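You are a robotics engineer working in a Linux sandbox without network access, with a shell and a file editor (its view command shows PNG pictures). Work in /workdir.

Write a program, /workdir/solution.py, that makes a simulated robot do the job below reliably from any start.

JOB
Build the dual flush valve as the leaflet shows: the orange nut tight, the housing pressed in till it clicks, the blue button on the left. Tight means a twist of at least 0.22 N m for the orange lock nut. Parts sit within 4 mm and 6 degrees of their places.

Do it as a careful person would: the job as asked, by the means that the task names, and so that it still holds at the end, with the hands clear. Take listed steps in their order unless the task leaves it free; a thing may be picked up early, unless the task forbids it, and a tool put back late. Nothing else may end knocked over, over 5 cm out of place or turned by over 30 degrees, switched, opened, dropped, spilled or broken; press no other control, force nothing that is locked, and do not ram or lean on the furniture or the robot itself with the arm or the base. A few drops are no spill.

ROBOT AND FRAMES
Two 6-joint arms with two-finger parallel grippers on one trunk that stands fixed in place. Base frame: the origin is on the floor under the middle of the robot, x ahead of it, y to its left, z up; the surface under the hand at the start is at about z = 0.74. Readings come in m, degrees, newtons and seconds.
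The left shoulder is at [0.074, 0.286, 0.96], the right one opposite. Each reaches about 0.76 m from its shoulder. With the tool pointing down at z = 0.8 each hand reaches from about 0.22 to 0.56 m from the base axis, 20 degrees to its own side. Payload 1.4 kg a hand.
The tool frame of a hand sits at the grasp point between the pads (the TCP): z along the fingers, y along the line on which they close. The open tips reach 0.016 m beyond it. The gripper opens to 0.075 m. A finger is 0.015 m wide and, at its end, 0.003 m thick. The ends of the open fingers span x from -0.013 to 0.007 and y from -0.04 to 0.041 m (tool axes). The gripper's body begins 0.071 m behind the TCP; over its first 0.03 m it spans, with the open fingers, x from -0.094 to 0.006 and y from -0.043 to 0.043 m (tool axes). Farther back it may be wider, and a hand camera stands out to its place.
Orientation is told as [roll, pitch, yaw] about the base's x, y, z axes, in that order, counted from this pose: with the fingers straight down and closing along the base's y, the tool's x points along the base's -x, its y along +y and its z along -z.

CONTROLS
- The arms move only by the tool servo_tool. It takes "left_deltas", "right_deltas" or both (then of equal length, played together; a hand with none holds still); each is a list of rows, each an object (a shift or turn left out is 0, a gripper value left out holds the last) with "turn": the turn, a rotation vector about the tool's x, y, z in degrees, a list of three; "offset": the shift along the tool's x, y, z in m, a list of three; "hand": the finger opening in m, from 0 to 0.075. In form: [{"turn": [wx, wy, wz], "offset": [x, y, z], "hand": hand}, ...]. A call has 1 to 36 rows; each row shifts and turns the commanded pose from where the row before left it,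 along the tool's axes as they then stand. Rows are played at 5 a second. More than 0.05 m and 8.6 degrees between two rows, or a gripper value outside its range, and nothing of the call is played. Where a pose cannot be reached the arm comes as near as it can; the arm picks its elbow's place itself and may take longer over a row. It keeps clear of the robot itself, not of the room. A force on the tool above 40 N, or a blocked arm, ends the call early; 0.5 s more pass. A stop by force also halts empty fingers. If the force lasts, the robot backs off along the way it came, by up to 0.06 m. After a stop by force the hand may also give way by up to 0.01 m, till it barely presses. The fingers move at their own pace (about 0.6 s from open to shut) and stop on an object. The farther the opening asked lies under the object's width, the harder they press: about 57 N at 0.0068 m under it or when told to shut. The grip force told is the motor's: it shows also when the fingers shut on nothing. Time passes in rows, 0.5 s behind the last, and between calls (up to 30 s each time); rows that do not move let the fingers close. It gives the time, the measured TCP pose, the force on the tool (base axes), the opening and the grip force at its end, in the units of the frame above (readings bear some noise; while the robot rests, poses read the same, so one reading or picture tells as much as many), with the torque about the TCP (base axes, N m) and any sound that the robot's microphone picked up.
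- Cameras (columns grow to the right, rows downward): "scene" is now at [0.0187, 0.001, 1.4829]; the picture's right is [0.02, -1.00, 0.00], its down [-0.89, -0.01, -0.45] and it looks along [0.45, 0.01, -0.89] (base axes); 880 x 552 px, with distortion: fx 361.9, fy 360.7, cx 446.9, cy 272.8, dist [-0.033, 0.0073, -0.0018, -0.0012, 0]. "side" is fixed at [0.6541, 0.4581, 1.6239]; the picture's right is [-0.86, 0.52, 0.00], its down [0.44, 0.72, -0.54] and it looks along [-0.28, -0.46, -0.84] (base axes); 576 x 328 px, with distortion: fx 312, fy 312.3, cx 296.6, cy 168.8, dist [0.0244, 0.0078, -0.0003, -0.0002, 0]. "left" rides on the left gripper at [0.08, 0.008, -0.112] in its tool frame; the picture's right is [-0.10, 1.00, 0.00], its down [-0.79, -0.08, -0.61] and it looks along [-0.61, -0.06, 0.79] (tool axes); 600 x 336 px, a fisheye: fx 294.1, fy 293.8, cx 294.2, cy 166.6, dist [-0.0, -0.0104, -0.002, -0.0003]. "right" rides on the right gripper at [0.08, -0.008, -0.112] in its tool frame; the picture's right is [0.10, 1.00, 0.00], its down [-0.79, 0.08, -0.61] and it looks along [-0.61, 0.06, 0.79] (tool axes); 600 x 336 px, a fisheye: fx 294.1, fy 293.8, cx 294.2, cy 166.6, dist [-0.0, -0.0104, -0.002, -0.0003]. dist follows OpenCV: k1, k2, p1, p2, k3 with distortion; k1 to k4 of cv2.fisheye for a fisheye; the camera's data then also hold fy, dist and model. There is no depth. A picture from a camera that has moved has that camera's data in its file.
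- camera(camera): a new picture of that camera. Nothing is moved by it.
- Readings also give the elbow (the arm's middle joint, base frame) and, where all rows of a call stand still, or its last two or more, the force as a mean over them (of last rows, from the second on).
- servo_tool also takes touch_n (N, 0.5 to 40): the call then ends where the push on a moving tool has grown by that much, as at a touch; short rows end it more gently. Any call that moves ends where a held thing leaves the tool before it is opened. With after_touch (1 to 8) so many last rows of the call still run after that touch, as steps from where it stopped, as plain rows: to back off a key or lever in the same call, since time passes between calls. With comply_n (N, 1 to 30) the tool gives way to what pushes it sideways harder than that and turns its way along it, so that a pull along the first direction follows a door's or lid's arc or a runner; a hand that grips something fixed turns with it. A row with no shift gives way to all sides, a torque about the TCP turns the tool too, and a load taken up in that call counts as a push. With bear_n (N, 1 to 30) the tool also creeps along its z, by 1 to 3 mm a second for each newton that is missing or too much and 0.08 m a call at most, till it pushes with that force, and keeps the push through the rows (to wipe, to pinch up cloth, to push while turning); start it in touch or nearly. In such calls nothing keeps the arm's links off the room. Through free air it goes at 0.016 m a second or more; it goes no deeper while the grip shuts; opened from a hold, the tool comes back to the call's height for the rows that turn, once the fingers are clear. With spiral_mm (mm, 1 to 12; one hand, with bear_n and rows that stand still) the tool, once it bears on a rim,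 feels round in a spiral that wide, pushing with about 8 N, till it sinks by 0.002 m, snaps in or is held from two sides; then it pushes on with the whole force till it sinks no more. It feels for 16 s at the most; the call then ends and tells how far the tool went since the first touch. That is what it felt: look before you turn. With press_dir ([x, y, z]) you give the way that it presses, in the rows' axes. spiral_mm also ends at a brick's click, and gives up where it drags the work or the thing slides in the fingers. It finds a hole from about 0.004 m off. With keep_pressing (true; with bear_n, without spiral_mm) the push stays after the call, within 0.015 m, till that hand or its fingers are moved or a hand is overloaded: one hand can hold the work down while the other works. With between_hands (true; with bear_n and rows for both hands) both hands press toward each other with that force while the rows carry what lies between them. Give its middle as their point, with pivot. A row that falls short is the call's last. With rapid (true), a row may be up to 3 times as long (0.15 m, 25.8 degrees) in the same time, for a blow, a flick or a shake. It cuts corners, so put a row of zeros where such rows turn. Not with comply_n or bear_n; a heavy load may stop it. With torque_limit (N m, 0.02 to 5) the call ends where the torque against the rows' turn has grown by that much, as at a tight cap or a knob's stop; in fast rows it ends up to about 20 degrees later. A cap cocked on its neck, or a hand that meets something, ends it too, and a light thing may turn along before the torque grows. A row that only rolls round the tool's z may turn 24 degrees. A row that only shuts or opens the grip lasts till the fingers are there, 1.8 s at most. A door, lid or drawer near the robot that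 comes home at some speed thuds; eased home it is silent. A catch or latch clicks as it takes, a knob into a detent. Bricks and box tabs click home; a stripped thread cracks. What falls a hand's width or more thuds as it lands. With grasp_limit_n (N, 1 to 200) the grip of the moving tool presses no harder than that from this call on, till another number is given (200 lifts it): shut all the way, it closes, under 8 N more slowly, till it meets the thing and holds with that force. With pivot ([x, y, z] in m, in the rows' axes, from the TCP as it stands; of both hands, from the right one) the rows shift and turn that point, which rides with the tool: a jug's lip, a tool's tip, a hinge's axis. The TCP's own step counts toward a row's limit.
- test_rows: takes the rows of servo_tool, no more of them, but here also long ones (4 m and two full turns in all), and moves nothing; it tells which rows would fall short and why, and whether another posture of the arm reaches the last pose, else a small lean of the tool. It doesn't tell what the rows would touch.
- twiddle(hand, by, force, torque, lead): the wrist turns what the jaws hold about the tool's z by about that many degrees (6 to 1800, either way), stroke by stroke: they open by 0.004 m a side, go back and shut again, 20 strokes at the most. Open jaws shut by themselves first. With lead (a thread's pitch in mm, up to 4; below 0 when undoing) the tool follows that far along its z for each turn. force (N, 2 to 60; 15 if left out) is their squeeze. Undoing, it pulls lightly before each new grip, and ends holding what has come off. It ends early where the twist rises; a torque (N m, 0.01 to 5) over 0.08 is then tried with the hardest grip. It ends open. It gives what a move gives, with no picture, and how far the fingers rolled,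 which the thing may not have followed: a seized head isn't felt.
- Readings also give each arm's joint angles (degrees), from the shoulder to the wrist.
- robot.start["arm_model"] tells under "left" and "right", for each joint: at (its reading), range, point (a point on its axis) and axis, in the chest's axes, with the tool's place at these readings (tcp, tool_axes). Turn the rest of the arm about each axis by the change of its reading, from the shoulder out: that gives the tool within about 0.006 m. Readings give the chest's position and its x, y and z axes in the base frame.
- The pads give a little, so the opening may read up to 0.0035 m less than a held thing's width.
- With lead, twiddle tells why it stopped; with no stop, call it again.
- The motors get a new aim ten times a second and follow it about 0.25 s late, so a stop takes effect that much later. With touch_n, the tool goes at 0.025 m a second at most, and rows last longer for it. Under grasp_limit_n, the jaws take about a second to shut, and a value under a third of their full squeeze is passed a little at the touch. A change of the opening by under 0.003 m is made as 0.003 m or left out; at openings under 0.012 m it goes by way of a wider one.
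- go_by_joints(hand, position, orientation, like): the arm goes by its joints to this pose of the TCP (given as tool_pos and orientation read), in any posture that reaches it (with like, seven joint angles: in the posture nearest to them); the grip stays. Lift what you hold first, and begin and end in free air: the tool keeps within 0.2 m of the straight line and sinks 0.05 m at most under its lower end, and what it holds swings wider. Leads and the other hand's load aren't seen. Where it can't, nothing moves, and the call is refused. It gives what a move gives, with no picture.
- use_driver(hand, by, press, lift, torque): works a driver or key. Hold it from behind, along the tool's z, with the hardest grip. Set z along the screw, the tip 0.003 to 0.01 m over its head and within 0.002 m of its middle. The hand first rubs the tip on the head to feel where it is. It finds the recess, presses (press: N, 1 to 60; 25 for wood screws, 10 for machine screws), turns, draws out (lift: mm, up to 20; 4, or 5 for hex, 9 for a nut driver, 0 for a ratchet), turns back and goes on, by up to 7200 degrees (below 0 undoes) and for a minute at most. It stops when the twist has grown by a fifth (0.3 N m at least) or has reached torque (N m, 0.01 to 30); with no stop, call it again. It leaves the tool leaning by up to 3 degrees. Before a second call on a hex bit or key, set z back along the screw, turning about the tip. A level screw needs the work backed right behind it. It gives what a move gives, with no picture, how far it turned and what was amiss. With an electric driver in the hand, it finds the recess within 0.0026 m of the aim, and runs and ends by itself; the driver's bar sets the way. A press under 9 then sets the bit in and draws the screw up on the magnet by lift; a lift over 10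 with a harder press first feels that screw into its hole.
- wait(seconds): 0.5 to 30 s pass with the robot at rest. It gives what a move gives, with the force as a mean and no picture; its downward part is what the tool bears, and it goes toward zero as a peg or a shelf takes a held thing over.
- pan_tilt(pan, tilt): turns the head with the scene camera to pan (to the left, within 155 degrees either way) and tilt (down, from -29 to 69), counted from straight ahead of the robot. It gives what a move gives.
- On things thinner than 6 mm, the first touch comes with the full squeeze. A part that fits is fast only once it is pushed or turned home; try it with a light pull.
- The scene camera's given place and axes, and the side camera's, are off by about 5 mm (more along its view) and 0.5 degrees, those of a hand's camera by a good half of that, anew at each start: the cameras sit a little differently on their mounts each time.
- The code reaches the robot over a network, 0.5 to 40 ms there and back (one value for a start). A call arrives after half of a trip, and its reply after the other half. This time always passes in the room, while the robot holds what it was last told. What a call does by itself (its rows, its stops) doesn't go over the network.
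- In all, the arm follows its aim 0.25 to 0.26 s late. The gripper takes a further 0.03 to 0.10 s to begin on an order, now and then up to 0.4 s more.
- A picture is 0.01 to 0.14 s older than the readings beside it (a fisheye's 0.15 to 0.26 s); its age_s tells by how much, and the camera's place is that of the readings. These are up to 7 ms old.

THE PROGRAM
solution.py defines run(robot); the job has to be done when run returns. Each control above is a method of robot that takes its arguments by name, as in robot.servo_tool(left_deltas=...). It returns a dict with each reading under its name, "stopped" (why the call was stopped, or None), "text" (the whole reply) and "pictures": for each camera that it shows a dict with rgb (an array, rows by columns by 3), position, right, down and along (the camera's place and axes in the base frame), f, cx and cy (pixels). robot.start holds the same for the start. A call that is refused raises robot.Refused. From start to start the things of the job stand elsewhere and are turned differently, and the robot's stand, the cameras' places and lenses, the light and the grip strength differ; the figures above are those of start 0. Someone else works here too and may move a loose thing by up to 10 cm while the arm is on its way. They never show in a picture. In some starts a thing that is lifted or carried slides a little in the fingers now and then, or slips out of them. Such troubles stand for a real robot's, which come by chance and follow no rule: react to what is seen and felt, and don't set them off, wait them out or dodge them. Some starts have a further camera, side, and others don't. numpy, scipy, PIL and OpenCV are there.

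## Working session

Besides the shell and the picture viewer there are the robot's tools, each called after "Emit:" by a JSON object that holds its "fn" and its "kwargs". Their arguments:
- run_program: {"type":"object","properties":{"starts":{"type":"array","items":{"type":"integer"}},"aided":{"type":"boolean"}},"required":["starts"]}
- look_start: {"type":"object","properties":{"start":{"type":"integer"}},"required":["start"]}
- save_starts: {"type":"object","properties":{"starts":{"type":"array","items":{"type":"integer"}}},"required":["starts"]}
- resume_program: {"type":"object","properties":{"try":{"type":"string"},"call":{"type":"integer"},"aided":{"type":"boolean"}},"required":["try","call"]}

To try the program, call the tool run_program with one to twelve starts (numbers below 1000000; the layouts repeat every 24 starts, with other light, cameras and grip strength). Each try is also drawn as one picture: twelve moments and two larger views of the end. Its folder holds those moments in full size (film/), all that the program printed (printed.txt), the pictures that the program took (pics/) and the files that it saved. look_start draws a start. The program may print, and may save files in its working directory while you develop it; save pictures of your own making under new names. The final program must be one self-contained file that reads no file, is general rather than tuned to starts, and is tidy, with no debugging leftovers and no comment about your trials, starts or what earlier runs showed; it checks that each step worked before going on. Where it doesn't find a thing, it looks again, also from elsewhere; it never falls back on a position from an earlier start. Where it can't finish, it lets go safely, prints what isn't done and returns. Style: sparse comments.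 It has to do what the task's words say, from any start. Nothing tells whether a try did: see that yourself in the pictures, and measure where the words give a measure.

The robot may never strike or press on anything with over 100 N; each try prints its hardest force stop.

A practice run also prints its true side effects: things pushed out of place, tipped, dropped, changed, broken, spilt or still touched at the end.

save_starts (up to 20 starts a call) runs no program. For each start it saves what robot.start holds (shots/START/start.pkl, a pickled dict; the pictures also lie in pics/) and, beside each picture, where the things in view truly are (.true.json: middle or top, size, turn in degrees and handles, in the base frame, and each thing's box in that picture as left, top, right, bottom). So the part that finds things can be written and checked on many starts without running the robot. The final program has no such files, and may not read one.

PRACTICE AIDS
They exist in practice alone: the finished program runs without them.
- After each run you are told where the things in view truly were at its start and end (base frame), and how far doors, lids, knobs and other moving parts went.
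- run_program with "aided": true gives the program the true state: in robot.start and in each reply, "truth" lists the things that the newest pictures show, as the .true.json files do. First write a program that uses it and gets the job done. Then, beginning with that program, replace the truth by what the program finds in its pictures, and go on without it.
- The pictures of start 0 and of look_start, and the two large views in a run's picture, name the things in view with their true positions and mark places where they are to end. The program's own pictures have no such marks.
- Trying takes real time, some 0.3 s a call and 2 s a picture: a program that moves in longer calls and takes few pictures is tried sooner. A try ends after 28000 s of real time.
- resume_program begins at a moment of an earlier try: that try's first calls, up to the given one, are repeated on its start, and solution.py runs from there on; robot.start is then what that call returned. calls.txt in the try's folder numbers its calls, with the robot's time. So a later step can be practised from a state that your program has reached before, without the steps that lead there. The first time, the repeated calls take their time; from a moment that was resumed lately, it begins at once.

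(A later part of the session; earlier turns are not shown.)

```bash
cd /workdir && cat dev/dry.py && cat src/j_run.py
```

```text
"""Dry run of the logic with ideal kinematics and no vision."""
import os,sys; os.makedirs('/tmp/dry',exist_ok=True); os.chdir('/workdir')
exec(open('/workdir/dev/t3.py').read().split('for s in map')[0])
from fake import Fake
truths={s:truth(s) for s in map(int,sys.argv[1:])}
os.chdir('/tmp/dry'); 
exec(open('/workdir/dev/debug.py').read())
Eyes.shoot=lambda j,arms:[]
Scene.fit_mount=lambda *a:True
Scene.shoot=lambda *a:None
def _identify(j,pics,wanted):
    sc=j.scene; T=truths[S]; P={p.name:p for p in sc.parts}
    for t in T:
        p=P.get(NAMES.get(t['name'],t['name']))
        if p and not p.parent: p.attach(sc.board,upright((*t['centre'][:2],.74 if t['foot_top_z'][0]<.745 and t['tilt']<2 else .749),(t['yaw']+90)*DEG))
    for p,h in zip(sc.parts[6:8],HOLDERS):
        if not p.parent: p.attach(sc.board,sc.board.pose@pose((h[0]*MM,h[1]*MM,0)))
Eyes.identify=_identify
_i3=Eyes.__init__
def _i4(j,robot):
    _i3(j,robot); j.lost=set(); o=[t for t in truths[S] if 'outlet' in t['name']]; o=o[0]['centre'] if o else (.51,-.07); j.scene.state[-6:]=[o[0],o[1],0]*2
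Eyes.__init__=_i4
trust=lambda f,p:0.5
_overlay=lambda f:None
LAG*=1e-3
class F(Fake):
    def reply(s):
        r=Fake.reply(s); j=_S['job']
        for h in HANDS:
            r[h+'_grasp_force']=0
            if s.w[h]==0: r[h+'_grip_width']=_S.get('w',0.02)
            nut=j.parts[5]
            if nut.parent and nut.level<NUT_HOME+.3*MM: _S['tw']=_S.get('tw',0)+.02; r[h+'_wrist_torque']=[0,0,_S['tw']]
        return r
    def go_by_joints(s,**k): return s.reply()
_wrap(Fitter,'pick',None,lambda j,p,a,t,w:_S.update(w=w))
for S in truths:
    if os.path.exists('log.txt'): os.remove('log.txt')
    _S.update(n=0,tw=0); t0=time.time(); run(F(globals(),r.start)); print(S,'calls',_S['n'],'%.0fs'%(time.time()-t0)); os.rename('log.txt','log%d.txt'%S)
# ---------------------------------------------------------------- the job

NUT_WIDTH, PITCH, NUT_HOME, SWING = 57.4 * MM, 2 * MM, 23.9 * MM, 18 * MM
TIGHT, ENOUGH = 0.42, 0.3
TWIST_PER_TURN = 0.04 / DEG
MOST_SETBACKS = 45


class Job(Fitter):
    setbacks = 0

    def sweep(self, nut):
        """Arm, tilt and the first and last azimuth of the longest stroke with which the nut can be turned."""
        plans, azimuths = [], np.radians(np.arange(150, -151, -10))
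        for arm, tilt in product(self.arms, np.radians([40, 46, 52])):
            space, run = Space(self.scene, arm, False, {nut: None}), []
            for azimuth in azimuths:
                q = arm.solve(nut_hold(nut, azimuth, tilt), 2)
                free = q is not None and awkward(q) < 1.2 and min(space.clearance(q, w, False) for w in (NUT_WIDTH, OPEN)) > 1.5 * MM
                run = (run + [(azimuth, awkward(q))])[-13:] if free else []
                if len(run) > 3:
                    plans.append((np.mean(run, axis=0)[1] - 0.2 * len(run), arm, tilt, run[0][0], azimuth))
        if not plans:
            raise Trouble("there is no room to turn it")
        return min(plans, key=lambda plan: plan[0])[1:]

    def swing(self, nut, arm, tilt, azimuth):
        """Takes the open fingers round to this azimuth, measures the nut's height and puts them on it."""
        arm.opening = OPEN
        if np.linalg.norm(arm.pose[:3, 3] - nut.pose[:3, 3]) < 45 * MM:
            arm.glide(raised(arm.pose, SWING), HERE, rest=1)
        else:
            self.go(arm, raised(nut_hold(nut, azimuth, tilt), arm.headroom(nut_hold(nut, azimuth, tilt), 100 * MM)))
            self.look([arm])
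        arm.glide(raised(nut_hold(nut, azimuth, tilt), SWING) @ CONTACT, CONTACT)
        self.scene.loosen((0, 0), (0.3, 0.7))
        self.look([arm], {nut: spread(nut.pose, (0.2, 0.2, 1.0, 0, 0, 0), nut.pose[:3, 3])})
        arm.glide(nut_hold(nut, azimuth, tilt), HERE)
        arm.settle(nut_hold(nut, azimuth, tilt) @ CONTACT, CONTACT, within(2, 1.3, 3, 8), 4)

    def stroke(self, nut, arm, angle, squeeze, idle):
        """Turns the nut clockwise, near its end in small steps; gives the twists met beyond the idle ones."""
        arm.set_fingers(0, 8, grasp_limit_n=squeeze)
        if abs(arm.width - NUT_WIDTH) > 4 * MM:
            raise Trouble("the fingers missed it")
        frame, turned, twists = inv(arm.pose) @ nut.pose, 0, [0]
        while turned < angle - DEG and not is_tight(twists):
            near = nut.level < NUT_HOME + 1.8 * MM or twists[-1] > 0.15
            step = np.clip((TIGHT - twists[-1]) / TWIST_PER_TURN + DEG, 3 * DEG, 10 * DEG) if near else angle / 2
            turned = min(turned + step, angle)
            arm.glide(nut.pose @ upright((0, 0, 0), -turned), frame, push=2 if squeeze > 12 else 1, rest=2)
            twists.append(arm.torque[2] - np.median(idle or arm.torque[2]))
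            if twists[-1] < 0.12:
                idle.append(arm.torque[2])
        arm.relax()
        arm.set_fingers(OPEN, 5)
        nut.attach(self.scene.outlet, raised(nut.pose, -PITCH * turned / (2 * np.pi)))
        return twists

    def back_off(self, nut, arm, tilt, azimuth):
        """Turns a nut that binds a little way back."""
        self.swing(nut, arm, tilt, azimuth)
        arm.set_fingers(0, 8, grasp_limit_n=28)
        arm.glide(nut.pose @ upright((0, 0, 0), 35 * DEG), inv(arm.pose) @ nut.pose)
        arm.set_fingers(OPEN)

    def tighten(self, nut, _):
        arm, tilt, first, last = self.sweep(nut)
        idle, levels = [], []
        for _ in range(int(20 * 120 * DEG / (first - last)) + 15):
            self.swing(nut, arm, tilt, first)
            levels.append(nut.level)
            slow = len(levels) > 4 and levels[-5] - levels[-1] < PITCH * (first - last) / np.pi
            twists = self.stroke(nut, arm, first - last, 28 if slow or nut.level < NUT_HOME + 1.8 * MM else 14, idle)
            if is_tight(twists) and nut.level < NUT_HOME + 2.5 * MM:
                arm.rise(110 * MM)
                print("The nut is tight: %.2f N m beyond the idle twist." % max(twists))
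                return
            if is_tight(twists):
                self.back_off(nut, arm, tilt, last)
        raise Trouble("it does not get tight")

    def install(self, part, attempt):
        scene, allowed = self.scene, min(2.4 + 0.3 * attempt, 3.6) * MM
        for arm in self.arms:
            if arm.held not in (None, part):
                self.set_aside(arm.held)
        if part.parent not in self.arms:
            self.locate([part], part)
            if not part.parent:
                raise Trouble("it was not found")
            if scene.seated(part, allowed):
                return
            if not scene.threaded(part):
                self.repair([guide for guide in part.guides if guide.wobbly], attempt > 0)
            self.fetch(part)
        self.insert(part)
        if not (part.joins or scene.seated(part, allowed)):
            raise Trouble("it is not in its place")

    def repair(self, parts, doubt, allowed=3.6 * MM):
        """Sets those of these parts again that have left their seats; gives whether there were any."""
        placed = [part for part in parts if part.parent]
        for part in self.inspect(placed) if doubt and placed else ():
            self.lose(part)
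        amiss = [part for part in parts if not self.scene.seated(part, allowed)]
        for part in amiss:
            self.persist(self.install, part, 6)
        return bool(amiss)

    def recover(self, part, regrip):
        """Brings both hands into a clear state."""
        for arm in self.arms:
            if arm.held and arm.width < 5 * MM:
                self.lose(arm.held)
            if not arm.held:
                if arm.opening < 5 * MM:
                    arm.set_fingers(arm.width + TAKE_GAP)
                if arm.pose[2, 3] < BOARD_Z + 0.22:
                    arm.rise(70 * MM)
        if regrip and part.parent in self.arms:
            if self.scene.threaded(part):
                self.release(part)
            else:
                self.set_aside(part)

    def persist(self, step, part, tries):
        for attempt in range(min(tries, MOST_SETBACKS - self.setbacks)):
            try:
                return step(part, attempt)
            except Trouble as trouble:
                print("The %s: %s." % (part.name, trouble))
                self.setbacks += 1
                regrip = isinstance(trouble, Misfit) or attempt % 3 == 2 or attempt == tries - 1
            for _ in range(3):
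                with suppress(Trouble):
                    self.recover(part, regrip)
                    break
        raise Trouble("the %s could not be finished" % part.name)

    def build(self, todo):
        nut = self.parts[5]
        for _ in range(3):
            with suppress(Trouble):
                self.calibrate()
                self.locate(self.parts)
                break
        for part in list(self.parts):
            self.persist(self.install, part, 9)
            if part is nut:
                self.persist(self.tighten, nut, 4)
            if part.joins:
                self.persist(self.install, part.joins, 9)
            todo.remove(part.name)
        todo.append("last check of housing and buttons")
        if all(self.repair(self.parts[-3:], True, allowed * MM) for allowed in (2.4, 2.8, 3.2, 3.6)):
            raise Trouble("the upper parts do not stay in place")
        todo.pop()


def nut_hold(nut, azimuth, tilt):
    """The tool's pose on the nut's rim, with the fingertips above the sockets."""
    return pose((*nut.pose[:2, 3], BOARD_Z + max(nut.level + 16 * MM, 46.5 * MM)), attitude(azimuth, tilt)) @ inv(CONTACT)


def is_tight(twists):
    return twists[-1] >= TIGHT or (len(twists) > 4 and min(twists[-4:]) > ENOUGH)


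def run(robot):
    job = Job(robot)
    todo = [part.name for part in job.parts]
    try:
        job.build(todo)
        print("The valve is built.")
    except Trouble as trouble:
        print("Stopped: %s. Not done: %s." % (trouble, ", ".join(todo)))
    for arm in job.arms + job.arms:
        with suppress(Trouble):
            job.park(arm)
```

```bash
cd /workdir && cat src/i_job.py src/h_eyes.py
```

```text
# ---------------------------------------------------------------- setting parts

LIGHT_PUSH, FAINT_PUSH = 6, 3
RETRIES = np.array([(0, 0, 0), (0, 0, 0), (1, 0.6, 0), (-1, 0.6, 0), (0, -1.15, 0),
                    (0, 0, 0), (-1, -0.6, 0), (1, -0.6, 0), (0, 1.15, 0)])


class Fitter(Eyes):
    """Takes parts and puts them in their places."""

    def lose(self, part):
        if part.parent in self.arms:
            part.parent.held = None
        if part.pressed:
            part.attach(self.scene.outlet, part.pose)
        else:
            for other in [other for other in self.parts if part in (other, other.parent)]:
                other.parent = None

    def fetch(self, part):
        scene = self.scene
        plan = plan_setting(scene, part) or plan_setting(scene, part, 1.0)
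        if not plan and scene.threaded(part):
            plan = plan_grasp(scene, part, [part.pose], 10 * MM, 0.6)
        plan = plan or plan_grasp(scene, part, list(berths(scene, part)), HOVER, 1.0, TILTS + ODD_TILTS)
        if not plan:
            self.lose(part)
            raise Trouble("there is no way to grip it")
        self.pick(part, *plan)

    def pick(self, part, arm, tool, width):
        part.tried.append((arm, tool))
        hold, lift = inv(part.pose) @ tool, arm.headroom(tool, 110 * MM)
        low = min(apply(part.pose, part.shape.skin)[:, 2].max() - (tool @ CONTACT)[2, 3] + 18 * MM, 50 * MM)
        first = next((h for h in np.arange(lift, low, -20 * MM) if in_view(part, raised(tool, h) @ arm.mount)), low)
        arm.opening, arm.clicked = min(width + TAKE_GAP, OPEN), False
        self.go(arm, raised(tool, lift))
        if first < lift:
            arm.glide(raised(tool, first), HERE)
        for shift, height in ((2.5, low), (1.3, 1.5 * MM), (1.3, None)):
            if self.look([arm], {part: lying_spread(part, shift)}, [part]):
                self.lose(part)
                raise Trouble("it is not where it was")
            tool = steady(part, hold, tool)
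            if height:
                arm.glide(raised(tool, height), HERE)
        arm.settle(tool @ CONTACT, CONTACT, within(1.2, 1.0, 2.5, 8 if part.symmetry == ROUND else 2.5), 10)
        arm.set_fingers(0, 8, grasp_limit_n=part.squeeze)
        if not 0.6 * width < arm.width < width + (1.5 if part.soft else 3) * MM:
            raise Trouble("the fingers missed it")
        arm.held = part
        part.attach(arm, part.pose)
        part.local[1, 3] -= (part.local @ pose((hold @ CONTACT)[:3, 3]))[1, 3]
        if not self.scene.threaded(part):
            arm.rise(lift)
        self.watch(part, [arm], True)

    def watch(self, part, arms, doubt=False):
        """Looks at a held part and, with both cameras, at its guides; gives those that are not seen."""
        if part.parent.width < 5 * MM:
            raise Trouble("it has slipped out")
        free = {part: held_spread(part), **self.on_seats(part.guides if len(arms) > 1 else ())}
        missing = self.look(arms, free, free if doubt else ())
        if part in missing:
            raise Misfit("it cannot be made out in the fingers")
        return missing

    def observe(self, part, tools):
        """Brings the other hand's camera to where it sees the part meet its guides."""
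        scene, arm, observer = self.scene, part.parent, part.parent.other
        place = tools[0] @ part.local
        rim = part.shape.skin[part.shape.skin[:, 2] < 12 * MM]
        points = apply(place, np.vstack([rim, rim - 14 * MM * UP]))
        screens = [(gripper_solid(round(arm.width / MM)), inv(tools[0]))]
        screens += [(p.shape, inv(p.pose)) for p in self.parts if p.parent and p is not part and p not in part.guides]
        own = unit((place[:3, 3] - (tools[0] @ arm.mount)[:3, 3])[:2])

        def cost(eye, azimuth):
            hidden = np.any([s.hides(apply(t, eye), apply(t, points), MM) for s, t in screens], axis=0).mean()
            ray = place[:3, 3] - eye
            return 3 * hidden + 3 * (heading(azimuth)[:2] @ own) ** 2 + 8 * np.linalg.norm(ray) + 2 * (unit(ray)[2] + 0.5) ** 2

        observer.opening = OPEN
        around, space = Space(scene, observer), Space(scene, observer)
        postures = [arm.q] + [q for q in (arm.solve(tool, 0) for tool in tools) if q is not None]
        around.rival = np.vstack([Space.outline(arm, q, OPEN) for q in postures])
        for distances in ((0.21, 0.25, 0.3), (0.35, 0.42)):
            for q in islice(viewpoint(around, place[:3, 3], distances, (45, 55, 65, 75), cost), 8):
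                path = space.route(q)
                if path is not None:
                    return observer.follow(path)
        return self.park(observer)

    def present(self, part):
        """Carries the held part over its guides, and gives the turn about its axis that suits the arm."""
        arm, mouth = part.parent, self.scene.mouth(part)
        if self.scene.threaded(part):
            self.observe(part, [arm.pose, raised(arm.pose, part.bottom - part.level), raised(arm.pose, HOVER)])
            self.watch(part, self.arms, True)
            return inv(mouth) @ part.spun_like(mouth, part.pose)
        depth = part.entry - part.bottom - part.drop
        tool = plan_hold(Space(self.scene, arm, False), part, raised(mouth, -depth), depth + 20 * MM)
        if tool is None:
            raise Misfit("it cannot be set in as it is held")
        tools = [raised(tool, depth), tool, raised(tool, arm.headroom(tool, depth + HOVER))]
        spin = inv(mouth) @ tools[0] @ part.local
        self.go(arm, tools[2])
        self.observe(part, tools)
        return spin

    def align(self, part, track, gate):
        """Brings the part just over a gate, on the line along which the shoulder alone will lower it."""
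        scene, arm, upset = self.scene, part.parent, 0
        weights = within(part.play, 2, 2, yaw_play(part))
        for looks in range(8):
            mouth = scene.mouth(part)
            missing = self.watch(part, self.arms, looks == 0 or upset)
            loose = [guide for guide in part.guides if guide.wobbly and gate == part.entry]
            unfit = any(guide in missing or len(loose) > 1 and not scene.seated(guide) for guide in loose)
            pushed = loose and looks and not upset and np.hypot(*gap(mouth, scene.mouth(part))[:2]) > 4 * MM
            upset = (upset + 1) * bool(unfit or pushed)
            if upset > 2:
                raise Misfit("its guides are not in place")
            if upset:
                arm.rise(gate + 18 * MM - part.level)
                continue
            down = arm.jacobian(part.local[:3, 3])[:3, 1]
            weights[:2, 2] = -down[:2] / down[2] * weights[0, 0]
            goal = pose(down / down[2] * 5 * MM) @ track(gate)
            above = part.pose[2, 3] - goal[2, 3]
            if arm.miss(goal, part.local, weights) < 1 + 0.12 * looks:
                break
            if above > 6 * MM:
                arm.glide(raised(goal, 1 * MM if above < 22 * MM else 14 * MM), part.local)
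            if above < 22 * MM:
                arm.settle(goal, part.local, 1.25 * weights, 10 if part.span else 6)

    def plunge(self, part, gate):
        """Lowers the part into a gate by the shoulder alone, so that no other joint jerks."""
        arm = part.parent
        for _ in range(2):
            sink = (part.level - gate + 4 * MM) / -arm.jacobian(part.local[:3, 3])[2, 1]
            if sink > 0.25 * DEG:
                aims = np.tile(arm.aim, (4, 1))
                aims[:, 1] = max(arm.aim[1], arm.q[1] + arm.lags[1, 1]) + np.linspace(0, sink, 4)
                arm.command(aims)

    def drive(self, part, track, floor, hardest):
        """Slides the part down its track to this height, pushing harder while it sticks."""
        arm, push, gained, aside = part.parent, 0, 0, np.zeros(3)
        for _ in range(30):
            before = part.level
            if before < floor + 0.5 * MM or push > hardest or part.latched:
                break
            if part.joins and push > LIGHT_PUSH:
                aside[:2] = np.clip(aside[:2] + 0.5 * (track(before) - part.pose)[:2, 3], -10 * MM, 10 * MM)
            step = 9 * MM if gained > 0.5 and not part.snug and before > floor + 11 * MM else 3.5 * MM
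            arm.glide(pose(aside) @ track(before - step), part.local, 4 * MM, push, rest=2)
            gained = (before - part.level) / step
            push = push + 3 if gained < 0.35 else max(push - 3 * (gained > 0.9 and not part.snug), 0)
        arm.relax()

    def thread(self, part, track, gate, floor):
        """Takes the part through a gate and on toward floor."""
        for offset in RETRIES[:None if part.span else 5] * part.play * MM:
            self.align(part, lambda level: pose(offset) @ track(level), gate)
            self.plunge(part, gate)
            self.drive(part, track, floor, FAINT_PUSH if part.joins else LIGHT_PUSH)
            if part.latched:
                return
            self.watch(part, self.arms, True)
            centred = np.linalg.norm((part.pose - self.scene.mouth(part))[:2, 3]) < 1.3 * MM
            if part.past(gate + 1.7 * MM * (part.snug and centred)):
                return
            part.parent.glide(track(gate + 8 * MM), part.local)
        raise Misfit("it does not go in")

    def press(self, part, track):
        """Sends a push fit or a latch home."""
        for hardest, slack in ((30, 0), (30, 1 * MM)) if part.joins else ((18, 1.3 * MM), (30, 3 * MM)):
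            self.drive(part, track, part.bottom - 14 * MM, hardest)
            if not part.latched:
                self.watch(part, self.arms, True)
            if part.latched or -(slack if part.joins else 4 * MM) < part.level - part.bottom < slack:
                part.pressed = True
                return
        raise Misfit("it does not go home")

    def centre(self, part, track):
        arm, weights = part.parent, within(1, 4, 1.5, 2 * yaw_play(part))
        for _ in range(3):
            goal = track(max(part.level, part.bottom + 0.5 * MM))
            if arm.miss(goal, part.local, weights) > 1:
                arm.glide(goal, part.local)
                arm.settle(goal, part.local, weights, 3)
                self.watch(part, self.arms)

    def insert(self, part):
        def track(level):
            return self.scene.course(part, level) @ spin

        spin = self.present(part)
        for gate, floor in zip(part.gates, np.r_[part.gates[1:] + 7 * MM, part.bottom + part.drop]):
            if not (part.past(gate) or part.latched):
                self.thread(part, track, gate, floor)
            elif part.level > floor + 1.5 * MM and not part.snug:
                self.drive(part, track, floor, LIGHT_PUSH + 3)
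        if (part.snug or part.joins) and not part.pressed:
            self.press(part, track)
        if part.joins:
            return self.scene.join(part)
        if not part.drop:
            self.centre(part, track)
        if not self.scene.threaded(part):
            raise Trouble("it has come off its guides")
        self.release(part)

    def let_go(self, part, parent, lift):
        arm = part.parent
        space, width = Space(self.scene, arm, False), max(arm.width, part.grips[0][1] * MM)
        gaps = [gap for gap in (18 * MM, 12 * MM) if space.clearance(arm.q, width + gap, False) > 2 * MM]
        arm.held = None
        part.attach(parent, part.pose)
        arm.set_fingers(width + max(gaps + [GIVE_GAP]))
        arm.rise(lift)

    def release(self, part):
        """Lets the part go on its guides, and looks how far down it has come to rest."""
        def trial(level):
            part.attach(base, raised(seat, level - part.bottom))
            return trust(scene.fit(pictures, {part: seated_spread(part, 0.7)}), part) + 0.04 * (level == part.bottom), level

        scene, base = self.scene, self.scene.base(part)
        off = np.clip(gap(part.pose, scene.home(part))[:2], -2 * part.sway[0] * MM, 2 * part.sway[0] * MM)
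        levels = np.arange(part.bottom, part.bottom + max(part.level - part.bottom + 1.5 * MM, MM), 4 * MM)
        self.let_go(part, base, min(part.entry - part.bottom + HOVER, 100 * MM))
        pictures = self.shoot(self.arms)
        if base in self.parts:
            part.attach(base, scene.home(part))
            self.digest(pictures, self.on_seats([base]), [base])
        seat = pose((*off * (not part.wobbly and not part.drop), 0)) @ scene.home(part)
        trial(max(map(trial, levels))[1])
        if self.digest(pictures, {part: seated_spread(part, 0.5)}, [part]):
            self.lose(part)
        elif abs(part.pose[2, 3] - seat[2, 3]) < 2.2 * MM:
            part.attach(base, raised(part.pose, seat[2, 3] - part.pose[2, 3]))

    def set_aside(self, part):
        """Puts the held part down on a free spot of the board."""
        scene, arm = self.scene, part.parent
        arm.rise(HOVER)
        space = Space(scene, arm, False)
        tools = (plan_hold(space, part, place, HOVER) for place in berths(scene, part))
        tool = next((tool for tool in tools if tool is not None), None)
        if tool is None:
            tool = anyhow(space, part, free_spots(scene, part))
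        place = tool @ part.local
        self.go(arm, raised(tool, HOVER))
        self.look([arm], {part: held_spread(part)}, [part])
        arm.glide(raised(place, 5 * MM), part.local)
        arm.settle(raised(place, 5 * MM), part.local, within(3, 2, 0.8, 5))
        self.drive(part, lambda level: raised(place, level + BOARD_Z - place[2, 3]), place[2, 3] - BOARD_Z - 2 * MM, 0)
        self.let_go(part, scene.board, 80 * MM)
        part.local = level(part.shape, part.local)
        if 5.5 * DEG < lean_of(part.pose) and abs(lean_of(part.pose) - 90 * DEG) > 5.5 * DEG:
            self.lose(part)


def anyhow(space, part, spots):
    """A plain pose of the tool that lays the part down, however it is held."""
    arm = space.arm
    for spot, tilt in product(spots, np.radians([20, 40, 0])):
        turn = attitude(np.arctan2(spot[1] - 0.3 * SIDE[arm.hand], spot[0]), tilt)
        tool = laid(apply(part.local, part.shape.skin), turn, spot)
        if fits(space, tool, arm.width, min(arm.width + GIVE_GAP, OPEN), HOVER, 0.6) is not None:
            return tool
    raise Trouble("there is no place to put it down")


def in_view(part, camera):
    _, down, ahead = apply(inv(camera) @ part.pose, part.shape.middle)
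    return abs(down) < 0.5 * ahead


def yaw_play(part):
    return 20 if part.symmetry == ROUND else np.degrees(part.play * MM / part.shape.skin[:, 1].max()) * 1.2


def steady(part, hold, tool):
    """The tool's pose for this hold on the part, leaving out any turn of a round part about its axis."""
    if part.symmetry != ROUND:
        return part.pose @ hold
    return part.pose @ upright((0, 0, 0), yaw_of(inv(part.pose) @ tool @ inv(hold))) @ hold
# ---------------------------------------------------------------- looking around

# Where each arm looks, from the outlet and toward its own side, and from which azimuth.
SURVEY = (((0, 0), -45), ((-0.14, 0.22), 0), ((-0.02, 0.25), 15), ((0.1, 0.22), 0), ((-0.1, 0.36), 0), ((-0.02, 0.12), -75))
WIDER = (((-0.18, 0.04), -40), ((0.07, 0.06), -25), ((0.02, 0.42), 30), ((-0.12, 0.1), -100))
STANDING = [(0, 0, 0)]
FALLEN = [(0, 90, 0), (0, 180, 0), (90, 0, 0)]
SURE, FAINT = 0.3, 0.15


class Eyes:
    """Moves the arms through free space and keeps the scene up to date."""

    def __init__(self, robot):
        self.scene = Scene(robot)
        self.arms, self.parts = self.scene.arms, self.scene.parts
        self.lost, self.surveys = set(self.arms), 0

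    def go(self, arm, tool):
        q = arm.solve(tool, 0.2)
        if q is None:
            raise Misfit("the %s arm does not reach" % arm.hand)
        self.park(arm.other)
        for margin in (TRAVEL_GAP, TRAVEL_GAP / 2):
            path = Space(self.scene, arm).route(q, margin)
            if path is not None:
                return arm.follow(path)
        raise Trouble("no free way for the %s arm" % arm.hand)

    def park(self, arm):
        home = arm.solve(pose((0.30, 0.36 * SIDE[arm.hand], 1.02), attitude(0, 45 * DEG)))
        path = Space(self.scene, arm).route(home) if np.abs(home - arm.q).max() > 5 * DEG else None
        if path is not None:
            arm.follow(path)

    def calibrate(self):
        for arm in self.arms + self.arms:
            self.park(arm)
        for arm in self.arms:
            shots = []
            for opening in (0.04, OPEN):
                arm.set_fingers(opening)
                shots.append(self.scene.shoot(arm))
            self.scene.fit_mount(arm, shots)

    def shoot(self, arms):
        pictures = [self.scene.shoot(arm) for arm in arms]
        self.scene.age()
        for picture in pictures:
            if picture.arm in self.lost and self.scene.sight(picture):
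                self.lost.remove(picture.arm)
        return [prepare(picture) for picture in pictures if picture.arm not in self.lost]

    def digest(self, pictures, free, doubted=()):
        """Takes in the pictures; gives those of the free parts that are not about where they were thought to be."""
        scene = self.scene
        fit = scene.fit(pictures, free)
        agreements = [scene.agreement(fit, picture) for picture in pictures]
        if any([scene.mend(*pair) for pair in zip(pictures, agreements) if pair[1] < SOUND]):
            fit = scene.fit(pictures, free)
        for part in free:
            so_far = trust(fit, part)
            if so_far < (0.55 if part in doubted else 0.27) and self.reconsider(part, pictures, free[part], so_far):
                fit = scene.fit(pictures, free)
        missing = [part for part in free if trust(fit, part) < FAINT]
        if missing:
            fit = scene.fit(pictures, {part: free[part] for part in free if part not in missing})
        scene.accept(fit)
        return missing

    def reconsider(self, part, pictures, sizes, so_far):
        """Searches more widely for the part, and moves it if it shows clearly better elsewhere."""
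        def attempt(sizes, tries):
            fit = scene.fit(pictures, {part: sizes}, tries)
            results.append((trust(fit, part), fit))

        scene, kept, results = self.scene, part.local, []
        perched = part.wobbly and part.parent is scene.outlet
        attempt(16 * seated_spread(part) if perched else 4 * sizes, 250)
        if perched and scene.misplaced(part) > MM:
            part.attach(scene.outlet, scene.home(part))
            attempt(seated_spread(part), 30)
        if part.parent in self.arms and max(so_far, results[0][0]) < 0.45:
            for angle in np.radians([-12, 12, -25, 25, -38, 38, -52, 52, -68, 68]):
                part.local = CONTACT @ pose(r=rot((0, angle, 0))) @ inv(CONTACT) @ kept
                attempt(spread(part.parent.pose @ CONTACT, (3, 0.5, 3, 1.5, 6, 1.5), part.pose[:3, 3]), 50)
        part.local, (best, fit) = kept, max(results, key=lambda result: result[0])
        if best > max(so_far + 0.06, 0.22):
            part.follow(fit)
        return part.local is not kept

    def look(self, arms, free=None, doubted=()):
        return self.digest(self.shoot(arms), free or {}, doubted)

    def on_seats(self, parts):
        """Spreads for seated parts. Wobbly ones that are about upright have come to rest on their seats."""
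        for part in parts:
            if part.wobbly and self.scene.seated(part, 2.5 * MM):
                part.attach(self.scene.outlet, self.scene.home(part))
        return {part: seated_spread(part) for part in parts}

    def aim_camera(self, arm, target, azimuth, distances=(0.36, 0.4), slopes=(15, 25, 35, 45)):
        def cost(eye, way):
            return 4 * (way - azimuth) ** 2 + 3 * np.linalg.norm(eye - target) + 4 * abs(np.linalg.norm((eye - target)[:2]) - 0.2)

        arm.opening = OPEN
        space = Space(self.scene, arm)
        paths = map(space.route, islice(viewpoint(space, target, distances, slopes, cost), 6))
        path = next((path for path in paths if path is not None), None)
        return path is not None and arm.follow(path)

    def view(self, arm, target, azimuth):
        pictures = self.shoot([arm]) if self.aim_camera(arm, target, azimuth) else []
        if pictures:
            self.digest(pictures, {})
        return pictures

    def inspect(self, parts):
        """Looks at seated parts from both sides; gives those that are not there."""
        target = np.mean([apply(part.pose, part.shape.middle) for part in parts], axis=0)
        for arm in self.arms:
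            self.park(arm)
        arms = [arm for arm in self.arms if self.aim_camera(arm, target, -45 * DEG * SIDE[arm.hand], (0.25, 0.3), (45, 55, 65))]
        if not arms:
            raise Trouble("it cannot be looked at")
        return self.look(arms, self.on_seats(parts), parts)

    def survey(self):
        """Pictures of the whole board, from other places each time."""
        pictures, turn = [], (0, 25, -25)[self.surveys % 3]
        self.scene.blind = True
        try:
            for arm in self.arms:
                side = SIDE[arm.hand]
                self.park(arm.other)
                for (x, y), azimuth in SURVEY + WIDER * (self.surveys > 0):
                    pictures += self.view(arm, apply(self.scene.board.pose, (x, y * side, 0)), (azimuth + turn) * side * DEG)
            self.park(self.arms[1])
        finally:
            self.scene.blind, self.surveys = False, self.surveys + 1
        if self.lost:
            raise Trouble("the outlet was not found")
        return [mask_board(picture) for picture in pictures]

    def known(self, but):
        """Shapes and places, in the board's frame, of the other things that stand somewhere."""
        back = inv(self.scene.board.pose)
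        things = [self.scene.board, self.scene.outlet] + [p for p in self.parts if p.parent and p.parent not in self.arms]
        return [(thing.shape, back @ thing.pose) for thing in things if thing is not but] + [(TRUNK, back), (LEAFLET_FOOT, HERE)]

    def identify(self, pictures, wanted):
        """Checks the loose parts and looks for those whose place is not known; the wanted one may be on its guides."""
        scene = self.scene
        for part in self.parts:
            if part.parent is scene.board and refine(part, part.local, pictures, self.known(part))[0] < SURE:
                part.parent = None
        for part in sorted(self.parts, key=lambda part: (part.tint in ("pale", "grey"), -part.height)):
            if part.parent:
                continue
            known, found = self.known(part), (0.0, None)
            for at in HOLDERS if "leg" in part.name else ():
                place = pose(np.r_[at, 0] * MM)
                if found[0] < SURE and not overlaps(part.shape, place, known):
                    found = refine(part, place, pictures, known)
            for rests in (STANDING, FALLEN[:2 if part.symmetry == ROUND else 3]):
                if found[0] < SURE:
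                    found = max(found, search(part, pictures, known, rests), key=lambda result: result[0])
            if found[0] > FAINT:
                part.parent, part.local = scene.board, level(part.shape, found[1])
            if part is wanted and found[0] < SURE:
                places = [scene.course(part, height) for height in np.arange(part.bottom, part.entry + 5 * MM, 6 * MM)]
                score, place = max((refine(part, inv(scene.board.pose) @ place, pictures, known, False) for place in places),
                                   key=lambda result: result[0])
                if score > max(found[0], FAINT):
                    part.attach(scene.outlet, scene.board.pose @ place)

    def locate(self, parts, wanted=None):
        for _ in range(3):
            if not all(part.parent for part in parts):
                self.identify(self.survey(), wanted)


def level(shape, place):
    """The place made exactly upright and put on the ground, if it nearly is so."""
    if lean_of(place) > 5.5 * DEG:
        return place
    return upright((*place[:2, 3], ground(apply(place, shape.middle))), yaw_of(place))


def lying_spread(part, shift):
    on_ground = lean_of(part.local) < 0.1 * DEG and part.level < 1 * MM
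    sizes = (shift, shift, 0.5, 0, 0, 4) if on_ground else (shift, shift, 0.7 * shift, 3, 3, 3)
    return spread(upright(apply(part.pose, part.shape.middle)), sizes, part.pose[:3, 3])


def held_spread(part):
    turns = (0.6, 0.7, 0.6) if part.squeeze > 40 else (1.5, 4, 1.5)
    return spread(part.parent.pose @ CONTACT, (2, 0.5, 2, *turns), part.pose[:3, 3])


def seated_spread(part, height=0.1):
    shift, lean = part.sway
    return spread(part.pose, (shift, shift, height, lean, lean, 2 * lean), part.pose[:3, 3])
```

```bash
cd /workdir && cat src/e_scene.py
```

```text
# ---------------------------------------------------------------- what is known of the scene

def spread(centre, sizes, origin):
    """Nudges of a frame at origin that shift and turn it about the pose centre by these mm and degrees."""
    r = centre[:3, :3]
    swing = np.cross(r.T, origin - centre[:3, 3]).T
    return np.block([[r, swing], [np.zeros((3, 3)), r]]) * (np.array(sizes) * np.repeat([MM, DEG], 3))


class Fixture:
    def __init__(self, shape, state):
        self.shape, self.state, self.parent = shape, state, None

    @property
    def pose(self):
        return upright((self.state[0], self.state[1], BOARD_Z), self.state[2])


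ROUND = 24


class Part:
    """A part rides on its parent: the board, the outlet, another part or an arm. Measures are given in mm and N.

    seat: its place in the outlet's frame; gates: its heights there when it meets a guide; grips: rows of height,
    width and the azimuths from which the fingers may come, the best first; play: how far it may miss its guides;
    sway: how far it may shift and lean at rest; drop: how far over its seat it is let go; span: how far from its
    middle it is guided; snug: a push fit; wobbly: may stay leaning when pushed; joins: what it makes with its
    guide once it has latched.
    """

    def __init__(self, name, shape, tint, symmetry, seat, gates, grips, guides=(), play=0.8, sway=(0.4, 0.7),
                 drop=0, squeeze=18, span=0, snug=False, wobbly=False, joins=None):
        self.name, self.shape, self.tint, self.symmetry = name, shape, tint, symmetry
        self.seat, self.gates, self.drop = pose(np.array(seat) * MM), np.atleast_1d(gates) * MM, drop * MM
        self.entry, self.bottom, self.height = self.gates[0], self.seat[2, 3], shape.skin[:, 2].max()
        self.grips, self.guides, self.play, self.sway, self.squeeze = grips, guides, play, sway, squeeze
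        self.span, self.snug, self.soft, self.wobbly, self.joins = span * MM, snug, squeeze < 8, wobbly, joins
        self.pressed, self.tried = False, []
        self.parent = self.local = None

    @property
    def pose(self):
        return self.parent.pose @ self.local

    @property
    def level(self):
        """How high its foot is over the board."""
        return self.pose[2, 3] - BOARD_Z

    @property
    def latched(self):
        return self.joins and self.parent.clicked

    @property
    def strain(self):
        """How the fingers squash it, if it is soft."""
        if not (self.soft and isinstance(self.parent, Arm)):
            return HERE
        across = self.local[1, :3]
        return pose(r=np.eye(3) + np.outer(across, across) * min(self.parent.width / MM / self.grips[0][1] - 1, 0))

    def past(self, gate):
        """Whether both ends of its foot are well through a gate."""
        return self.level + abs(self.pose[2, 1]) * self.span < gate - (3.5 if self.joins else 2.5) * MM

    def spins(self, place):
        return [place @ upright((0, 0, 0), 2 * np.pi * k / self.symmetry) for k in range(self.symmetry)]

    def spun_like(self, place, other):
        """The place turned, as far as the part's symmetry allows, like the other pose."""
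        return max(self.spins(place), key=lambda spun: spun[:3, 0] @ other[:3, 0])

    def attach(self, parent, world):
        self.parent, self.local = parent, inv(parent.pose) @ world

    def follow(self, fit):
        self.local = inv(fit.poses.get(self.parent, self.parent.pose)) @ fit.poses[self]


def valve_parts():
    """The parts in the leaflet's order."""
    around, across, square = range(0, 360, 15), (90, 270), (0, 90, 180, 270)
    seal = Part("red seal", seal_shape(), "red", ROUND, (0, 0, 30.8), 70, [(15, 24, around)], squeeze=5, snug=True)
    tube = Part("overflow tube", tube_shape(), "grey", ROUND, (0, 0, 45.8), 70, [(g, 20, around) for g in (55, 68)],
                squeeze=30, snug=True)
    green = Part("green float", float_shape(20), "green", ROUND, (0, 0, 51.5), 125.8, [(14, 35, around)], [tube])
    blue = Part("blue float", float_shape(30), "blue", ROUND, (0, 0, 71.5), 125.8, [(18, 35, around)], [tube])
    cage = Part("cage", cage_shape(), "pale", ROUND, (0, 0, 35.5), 101.5, [(75, 43, around)], [blue], 0.7)
    nut = Part("orange nut", nut_shape(), "orange", ROUND, (0, 0, 35.5), 102.5, [(19, 57.4, around)], [cage], 0.6)
    legs = [Part(name, leg_shape(), "pale", ROUND, (0, y, 19), 34.8, [(g, 12, around) for g in (85, 110)],
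                 sway=(0.04, 0.2), wobbly=True) for name, y in (("left leg", SOCKET_Y), ("right leg", -SOCKET_Y))]
    on_legs = {"guides": legs, "play": 0.55, "sway": (0.4, 0.2), "span": SOCKET_Y, "wobbly": True}
    bridge = Part("bridge", bridge_shape(), "pale", 2, (0, 0, 140.6), 155, [(g, 32, across) for g in (9, 12)],
                  squeeze=35, **on_legs)
    top = Part("bridge with housing", housing_shape(bridge_shape(), 3.4), "grey", 2, (0, 0, 140.6), 155,
               [(23.4, 34, across), (23.4, 60, (0, 180))], squeeze=45, **on_legs)
    housing = Part("button housing", housing_shape(Shape(), 0), "grey", 2, (0, 0, 144), 151.5,
                   [(20, 34, across), (20, 60, (0, 180))], [bridge], 0.45, (1.5, 0.7), squeeze=45, span=21, joins=top)
    buttons = [Part(tint + " button", button_shape(dot), tint, 4, (0, y, 130), (156, 142),
                    [(g, 23, square) for g in (40, 43.5, 47)], [top], 0.6, drop=8, squeeze=25)
               for tint, dot, y in (("blue", 6.5, POCKET_Y), ("green", 3.5, -POCKET_Y))]
    return [seal, tube, green, blue, cage, nut, *legs, bridge, housing, *buttons]


SOUND = 0.42


class Scene:
    """One Kalman filter over both arms' errors and the places of board and outlet."""

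    def __init__(self, robot):
        self.robot = robot
        self.state = np.r_[np.zeros(2 * ERRORS), 0.46, 0.03, 0, 0.46, 0.03, 0]
        self.arms = [Arm(robot, hand, self.state[ERRORS * i:][:ERRORS]) for i, hand in enumerate(HANDS)]
        self.arms[0].other, self.arms[1].other = self.arms[::-1]
        self.cov = block_diag(*(arm.prior() for arm in self.arms), np.zeros((6, 6)))
        self.board, self.outlet = Fixture(board_shape(), self.state[-6:-3]), Fixture(outlet_shape(), self.state[-3:])
        self.anchors = self.arms + [self.board, self.outlet]
        self.parts, self.blind = valve_parts(), True
        self.loosen((60, 2), (1, 0.3))

    def loosen(self, together, apart, play=0):
        """Allows for board and outlet having moved by these mm and degrees, and for more play in the joints."""
        for sizes, who in ((together, [[1, 1], [1, 1]]), (apart, [[0, 0], [0, 1]])):
            self.cov[-6:, -6:] += np.kron(who, np.diag([sizes[0] * MM, sizes[0] * MM, sizes[1] * DEG]) ** 2)
        for i in range(2):
            self.cov[ERRORS * i:, ERRORS * i:][PLAY, PLAY] += np.diag(play * PLAY_SPREAD) ** 2

    def shoot(self, arm):
        picture = Picture(self.robot.camera(camera=arm.hand)["pictures"][arm.hand])
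        picture.arm, picture.width, picture.mount = arm, arm.width, arm.mount
        q = inverse(arm.hand, picture.told @ inv(arm.told_mount))
        arm.q = arm.q if q is None else q
        picture.camera = inv(self.board.pose) @ arm.pose @ arm.mount
        return picture

    def age(self):
        """Forgets the play of the joints as far as they have moved."""
        keep, fresh = np.ones(len(self.state)), np.zeros(len(self.state))
        for i, arm in enumerate(self.arms):
            share = np.exp(-np.abs(arm.q - arm.q_seen) / (12 * DEG) - 0.02)
            keep[ERRORS * i:][PLAY], fresh[ERRORS * i:][PLAY] = share, (1 - share ** 2) * PLAY_SPREAD ** 2
            arm.q_seen = arm.q
        self.state *= keep
        self.cov = self.cov * np.outer(keep, keep) + np.diag(fresh)
        self.loosen((0.05, 0.02), (0.05, 0.03))

    def _nudges(self, change):
        """How a change of the state would nudge the anchors."""
        before, kept = [a.pose for a in self.anchors], self.state.copy()
        self.state += change
        after = [a.pose for a in self.anchors]
        self.state[:] = kept
        return np.concatenate([gap(a, b) for a, b in zip(after, before)])

    def screens(self, things, place):
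        out = [(thing, thing.shape, place(thing), 1 * MM) for thing in things]
        return out + [(arm, gripper_solid(round(arm.width / MM)), place(arm), 1.5 * MM) for arm in self.arms]

    def fit(self, pictures, free=None, tries=60):
        """Fits board, outlet and the free parts, each with its spread, to new pictures. Nothing is taken over yet."""
        free = free or {}
        values, vectors = np.linalg.eigh(self.cov)
        root = vectors * np.sqrt(np.maximum(values, 0))
        u, s, vt = np.linalg.svd(np.array([self._nudges(1e-3 * c) for c in root.T]).T / 1e-3, full_matrices=False)
        things = self.anchors + list(free)
        known = [self.board, self.outlet] + [part for part in self.parts if part.parent]
        start = {thing: thing.pose for thing in self.anchors}

        def world(thing, x):
            base = start[thing] if thing in start else world(thing.parent, x) @ thing.local
            return nudge(base, x[6 * things.index(thing):][:6]) if thing in things else base

        terms = []
        for picture in pictures:
            def place(thing, arm=picture.arm):
                strain = getattr(thing, "strain", HERE)
                return lambda x: inv(world(arm, x) @ arm.mount) @ world(thing, x) @ strain
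            screens = self.screens(known, place)
            for thing in things[2:]:
                others = [screen[1:] for screen in screens if screen[0] is not thing]
                terms.append(Term(picture, thing.shape, place(thing), others, thing=thing))
        fit = Fit(terms, block_diag((u * s)[:, :18], *free.values()), tries)
        fit.gain, fit.poses = root @ vt[:18].T, {thing: world(thing, fit.x) for thing in things}
        return fit

    def accept(self, fit):
        self.state += fit.gain @ fit.z[:18]
        self.cov -= fit.gain @ (np.eye(18) - inv(fit.info)[:18, :18]) @ fit.gain.T
        for thing in fit.poses:
            if thing.parent:
                thing.follow(fit)
        for term in fit.terms:
            term.picture.camera = inv(fit.poses[self.board]) @ fit.poses[term.picture.arm] @ term.picture.arm.mount

    def fit_mount(self, arm, pictures):
        """Finds how the camera sits from pictures of the fingers."""
        terms = [Term(picture, finger_edges(picture.width), lambda x: inv(nudge(arm.told_mount, x))) for picture in pictures]
        fit = Fit(terms, np.repeat([3 * MM, 0.3 * DEG], 3))
        arm.mount = nudge(arm.told_mount, fit.x)
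        return fit.support > 0.5

    def mouth(self, part):
        """The part's pose as it meets its guides, where these stand now."""
        if not part.guides:
            return self.outlet.pose @ pose((*part.seat[:2, 3], part.entry))
        tops = np.array([apply(guide.pose, guide.height * UP) for guide in part.guides])
        yaw = yaw_of(self.outlet.pose)
        if len(tops) == 2:
            yaw = np.arctan2(tops[1, 0] - tops[0, 0], tops[0, 1] - tops[1, 1])
        elif part.symmetry != ROUND:
            yaw += wrap(yaw_of(part.guides[0].pose) - yaw, np.pi)
        return upright((*tops.mean(0)[:2], BOARD_Z + part.entry), yaw) @ pose((*part.seat[:2, 3], 0))

    def course(self, part, level):
        """Where the part belongs at this height on its way from its guides' mouth to its seat."""
        place, begin = raised(self.mouth(part), level - part.entry), part.entry - 3 * MM
        run = min(8 * MM if any(guide.wobbly for guide in part.guides) else 40 * MM, begin - part.bottom)
        share = 1 if part.pressed else np.clip((begin - level) / run, 0, 1)
        return nudge(place, share * gap(self.outlet.pose @ part.seat, place) * (1, 1, 0, 0, 0, not part.drop))

    def base(self, part):
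        """What carries the part once it is seated."""
        return part.guides[0] if part.drop else self.outlet

    def home(self, part):
        """The part's pose on its seat, turned about as it is now."""
        frame, base = self.outlet.pose, self.base(part)
        if base is not self.outlet:
            frame = base.spun_like(base.pose, frame) @ inv(base.seat)
        return part.spun_like(frame @ part.seat, part.pose)

    def join(self, part):
        """Replaces a latched part and its guide by the one thing that they now make."""
        whole, at = part.joins, self.parts.index(part)
        whole.attach(part.parent, raised(part.pose, whole.bottom - part.bottom))
        part.parent.held = whole
        self.parts[at - 1:at + 1] = [whole]

    def threaded(self, part):
        """Whether the part is on its guides."""
        near = np.hypot(*gap(part.pose, self.course(part, part.level))[:2]) < 20 * MM and lean_of(part.pose) < 14 * DEG
        return part.pressed or near and part.level > part.bottom - 8 * MM and part.past(part.entry)

    def misplaced(self, part):
        """How far the part's foot or top is from its seat."""
        ends = np.array([[0, 0, 0.7 * part.height * bool(part.drop), 1], [0, 0, min(part.height, 80 * MM), 1]])
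        off = (part.pose - self.home(part)) @ ends.T
        return max(np.hypot(*off[:2]).max(), abs(off[2, 0]))

    def seated(self, part, allowed=3.6 * MM):
        return part.parent is self.base(part) and self.misplaced(part) < allowed and part.pressed == part.snug and not part.joins

    def agreement(self, fit, picture):
        """How well the picture shows board and outlet where the fit has laid them; 1 if it shows little of them."""
        things = (self.board, self.outlet)
        return fit.backing(*things, picture=picture) if fit.count(*things, picture=picture) > 60 else 1.0

    def mend(self, picture, agreement):
        """Searches more widely in a picture that does not agree with the scene."""
        kept = self.cov.copy()
        self.loosen((3, 1), (2, 2), 3)
        fit = self.fit([picture], tries=400)
        if max(agreement + 0.07, 0.33) < self.agreement(fit, picture) < 1:
            self.accept(fit)
            return True
        self.cov = kept.copy()
        self.loosen((10, 1), (50, 12))
        if agreement < 0.3 and self.sight(picture):
            return True
        self.cov = kept
        return False

    def sight(self, picture):
        """Finds the outlet by its yellow strip."""
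        arm, kept, best = picture.arm, (self.state.copy(), self.cov.copy()), (0.0, None)
        ends = (STRIP + [[0, 30, 0], [0, -30, 0]]) * MM

        def expected(change):
            self.state += change
            pixels = picture.project(apply(inv(arm.pose @ arm.mount) @ self.outlet.pose, ends)).ravel()
            self.state -= change
            return pixels

        for pixels in strip_ends(picture, arm.pose @ arm.mount):
            for _ in range(4):
                here = expected(0)
                slopes = np.array([expected(step) - here for step in 1e-5 * np.eye(len(self.state))]).T / 1e-5
                gain = self.cov @ slopes.T @ inv(slopes @ self.cov @ slopes.T + 9 * np.eye(4))
                self.state[:] = kept[0] + gain @ (pixels.ravel() - here + slopes @ (self.state - kept[0]))
            self.cov -= gain @ slopes @ self.cov
            fit = self.fit([picture], tries=200)
            if fit.count(self.outlet) > 120 and fit.backing(self.outlet) > max(best[0], 0.4):
                self.accept(fit)
                best = fit.backing(self.outlet), (self.state.copy(), self.cov.copy(), picture.camera)
            self.state[:], self.cov = kept[0], kept[1].copy()
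        if best[1]:
            self.state[:], self.cov, picture.camera = best[1]
        return best[1] is not None


def strip_ends(picture, camera):
    """For each yellow patch of about the strip's size, the pixels of its left and right end."""
    red, green, blue = np.moveaxis(picture.rgb, 2, 0)
    yellow = (np.minimum(red, green) - blue) / (np.maximum(red, green) + 20)
    raised = yellow - cv2.morphologyEx(yellow, cv2.MORPH_OPEN, np.ones((25, 25), np.uint8))
    labels, count = ndimage.label((raised > 0.2) & (green > 0.65 * red) & (red > 0.8 * green))
    for label in 1 + np.flatnonzero(np.bincount(labels.ravel())[1:] > 40):
        pixels = np.argwhere(labels == label)[:, ::-1]
        rays = picture.rays(pixels) @ camera[:3, :3].T
        spots = camera[:3, 3] + rays * ((BOARD_Z + STRIP[2] * MM - camera[2, 3]) / np.minimum(rays[:, 2:], -0.1))
        middle = spots.mean(0)
        sizes, axes = np.linalg.eigh(np.cov(spots[:, :2].T))
        width, length = np.sqrt(12 * np.abs(sizes))
        if 0.04 < length < 0.08 and 0.005 < width < 0.018 and middle[0] < 0.62:
            half = np.r_[axes[:, 1], 0] * np.sign(axes[1, 1]) * length / 2
            yield picture.project(apply(inv(camera), [middle + half, middle - half]))
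```

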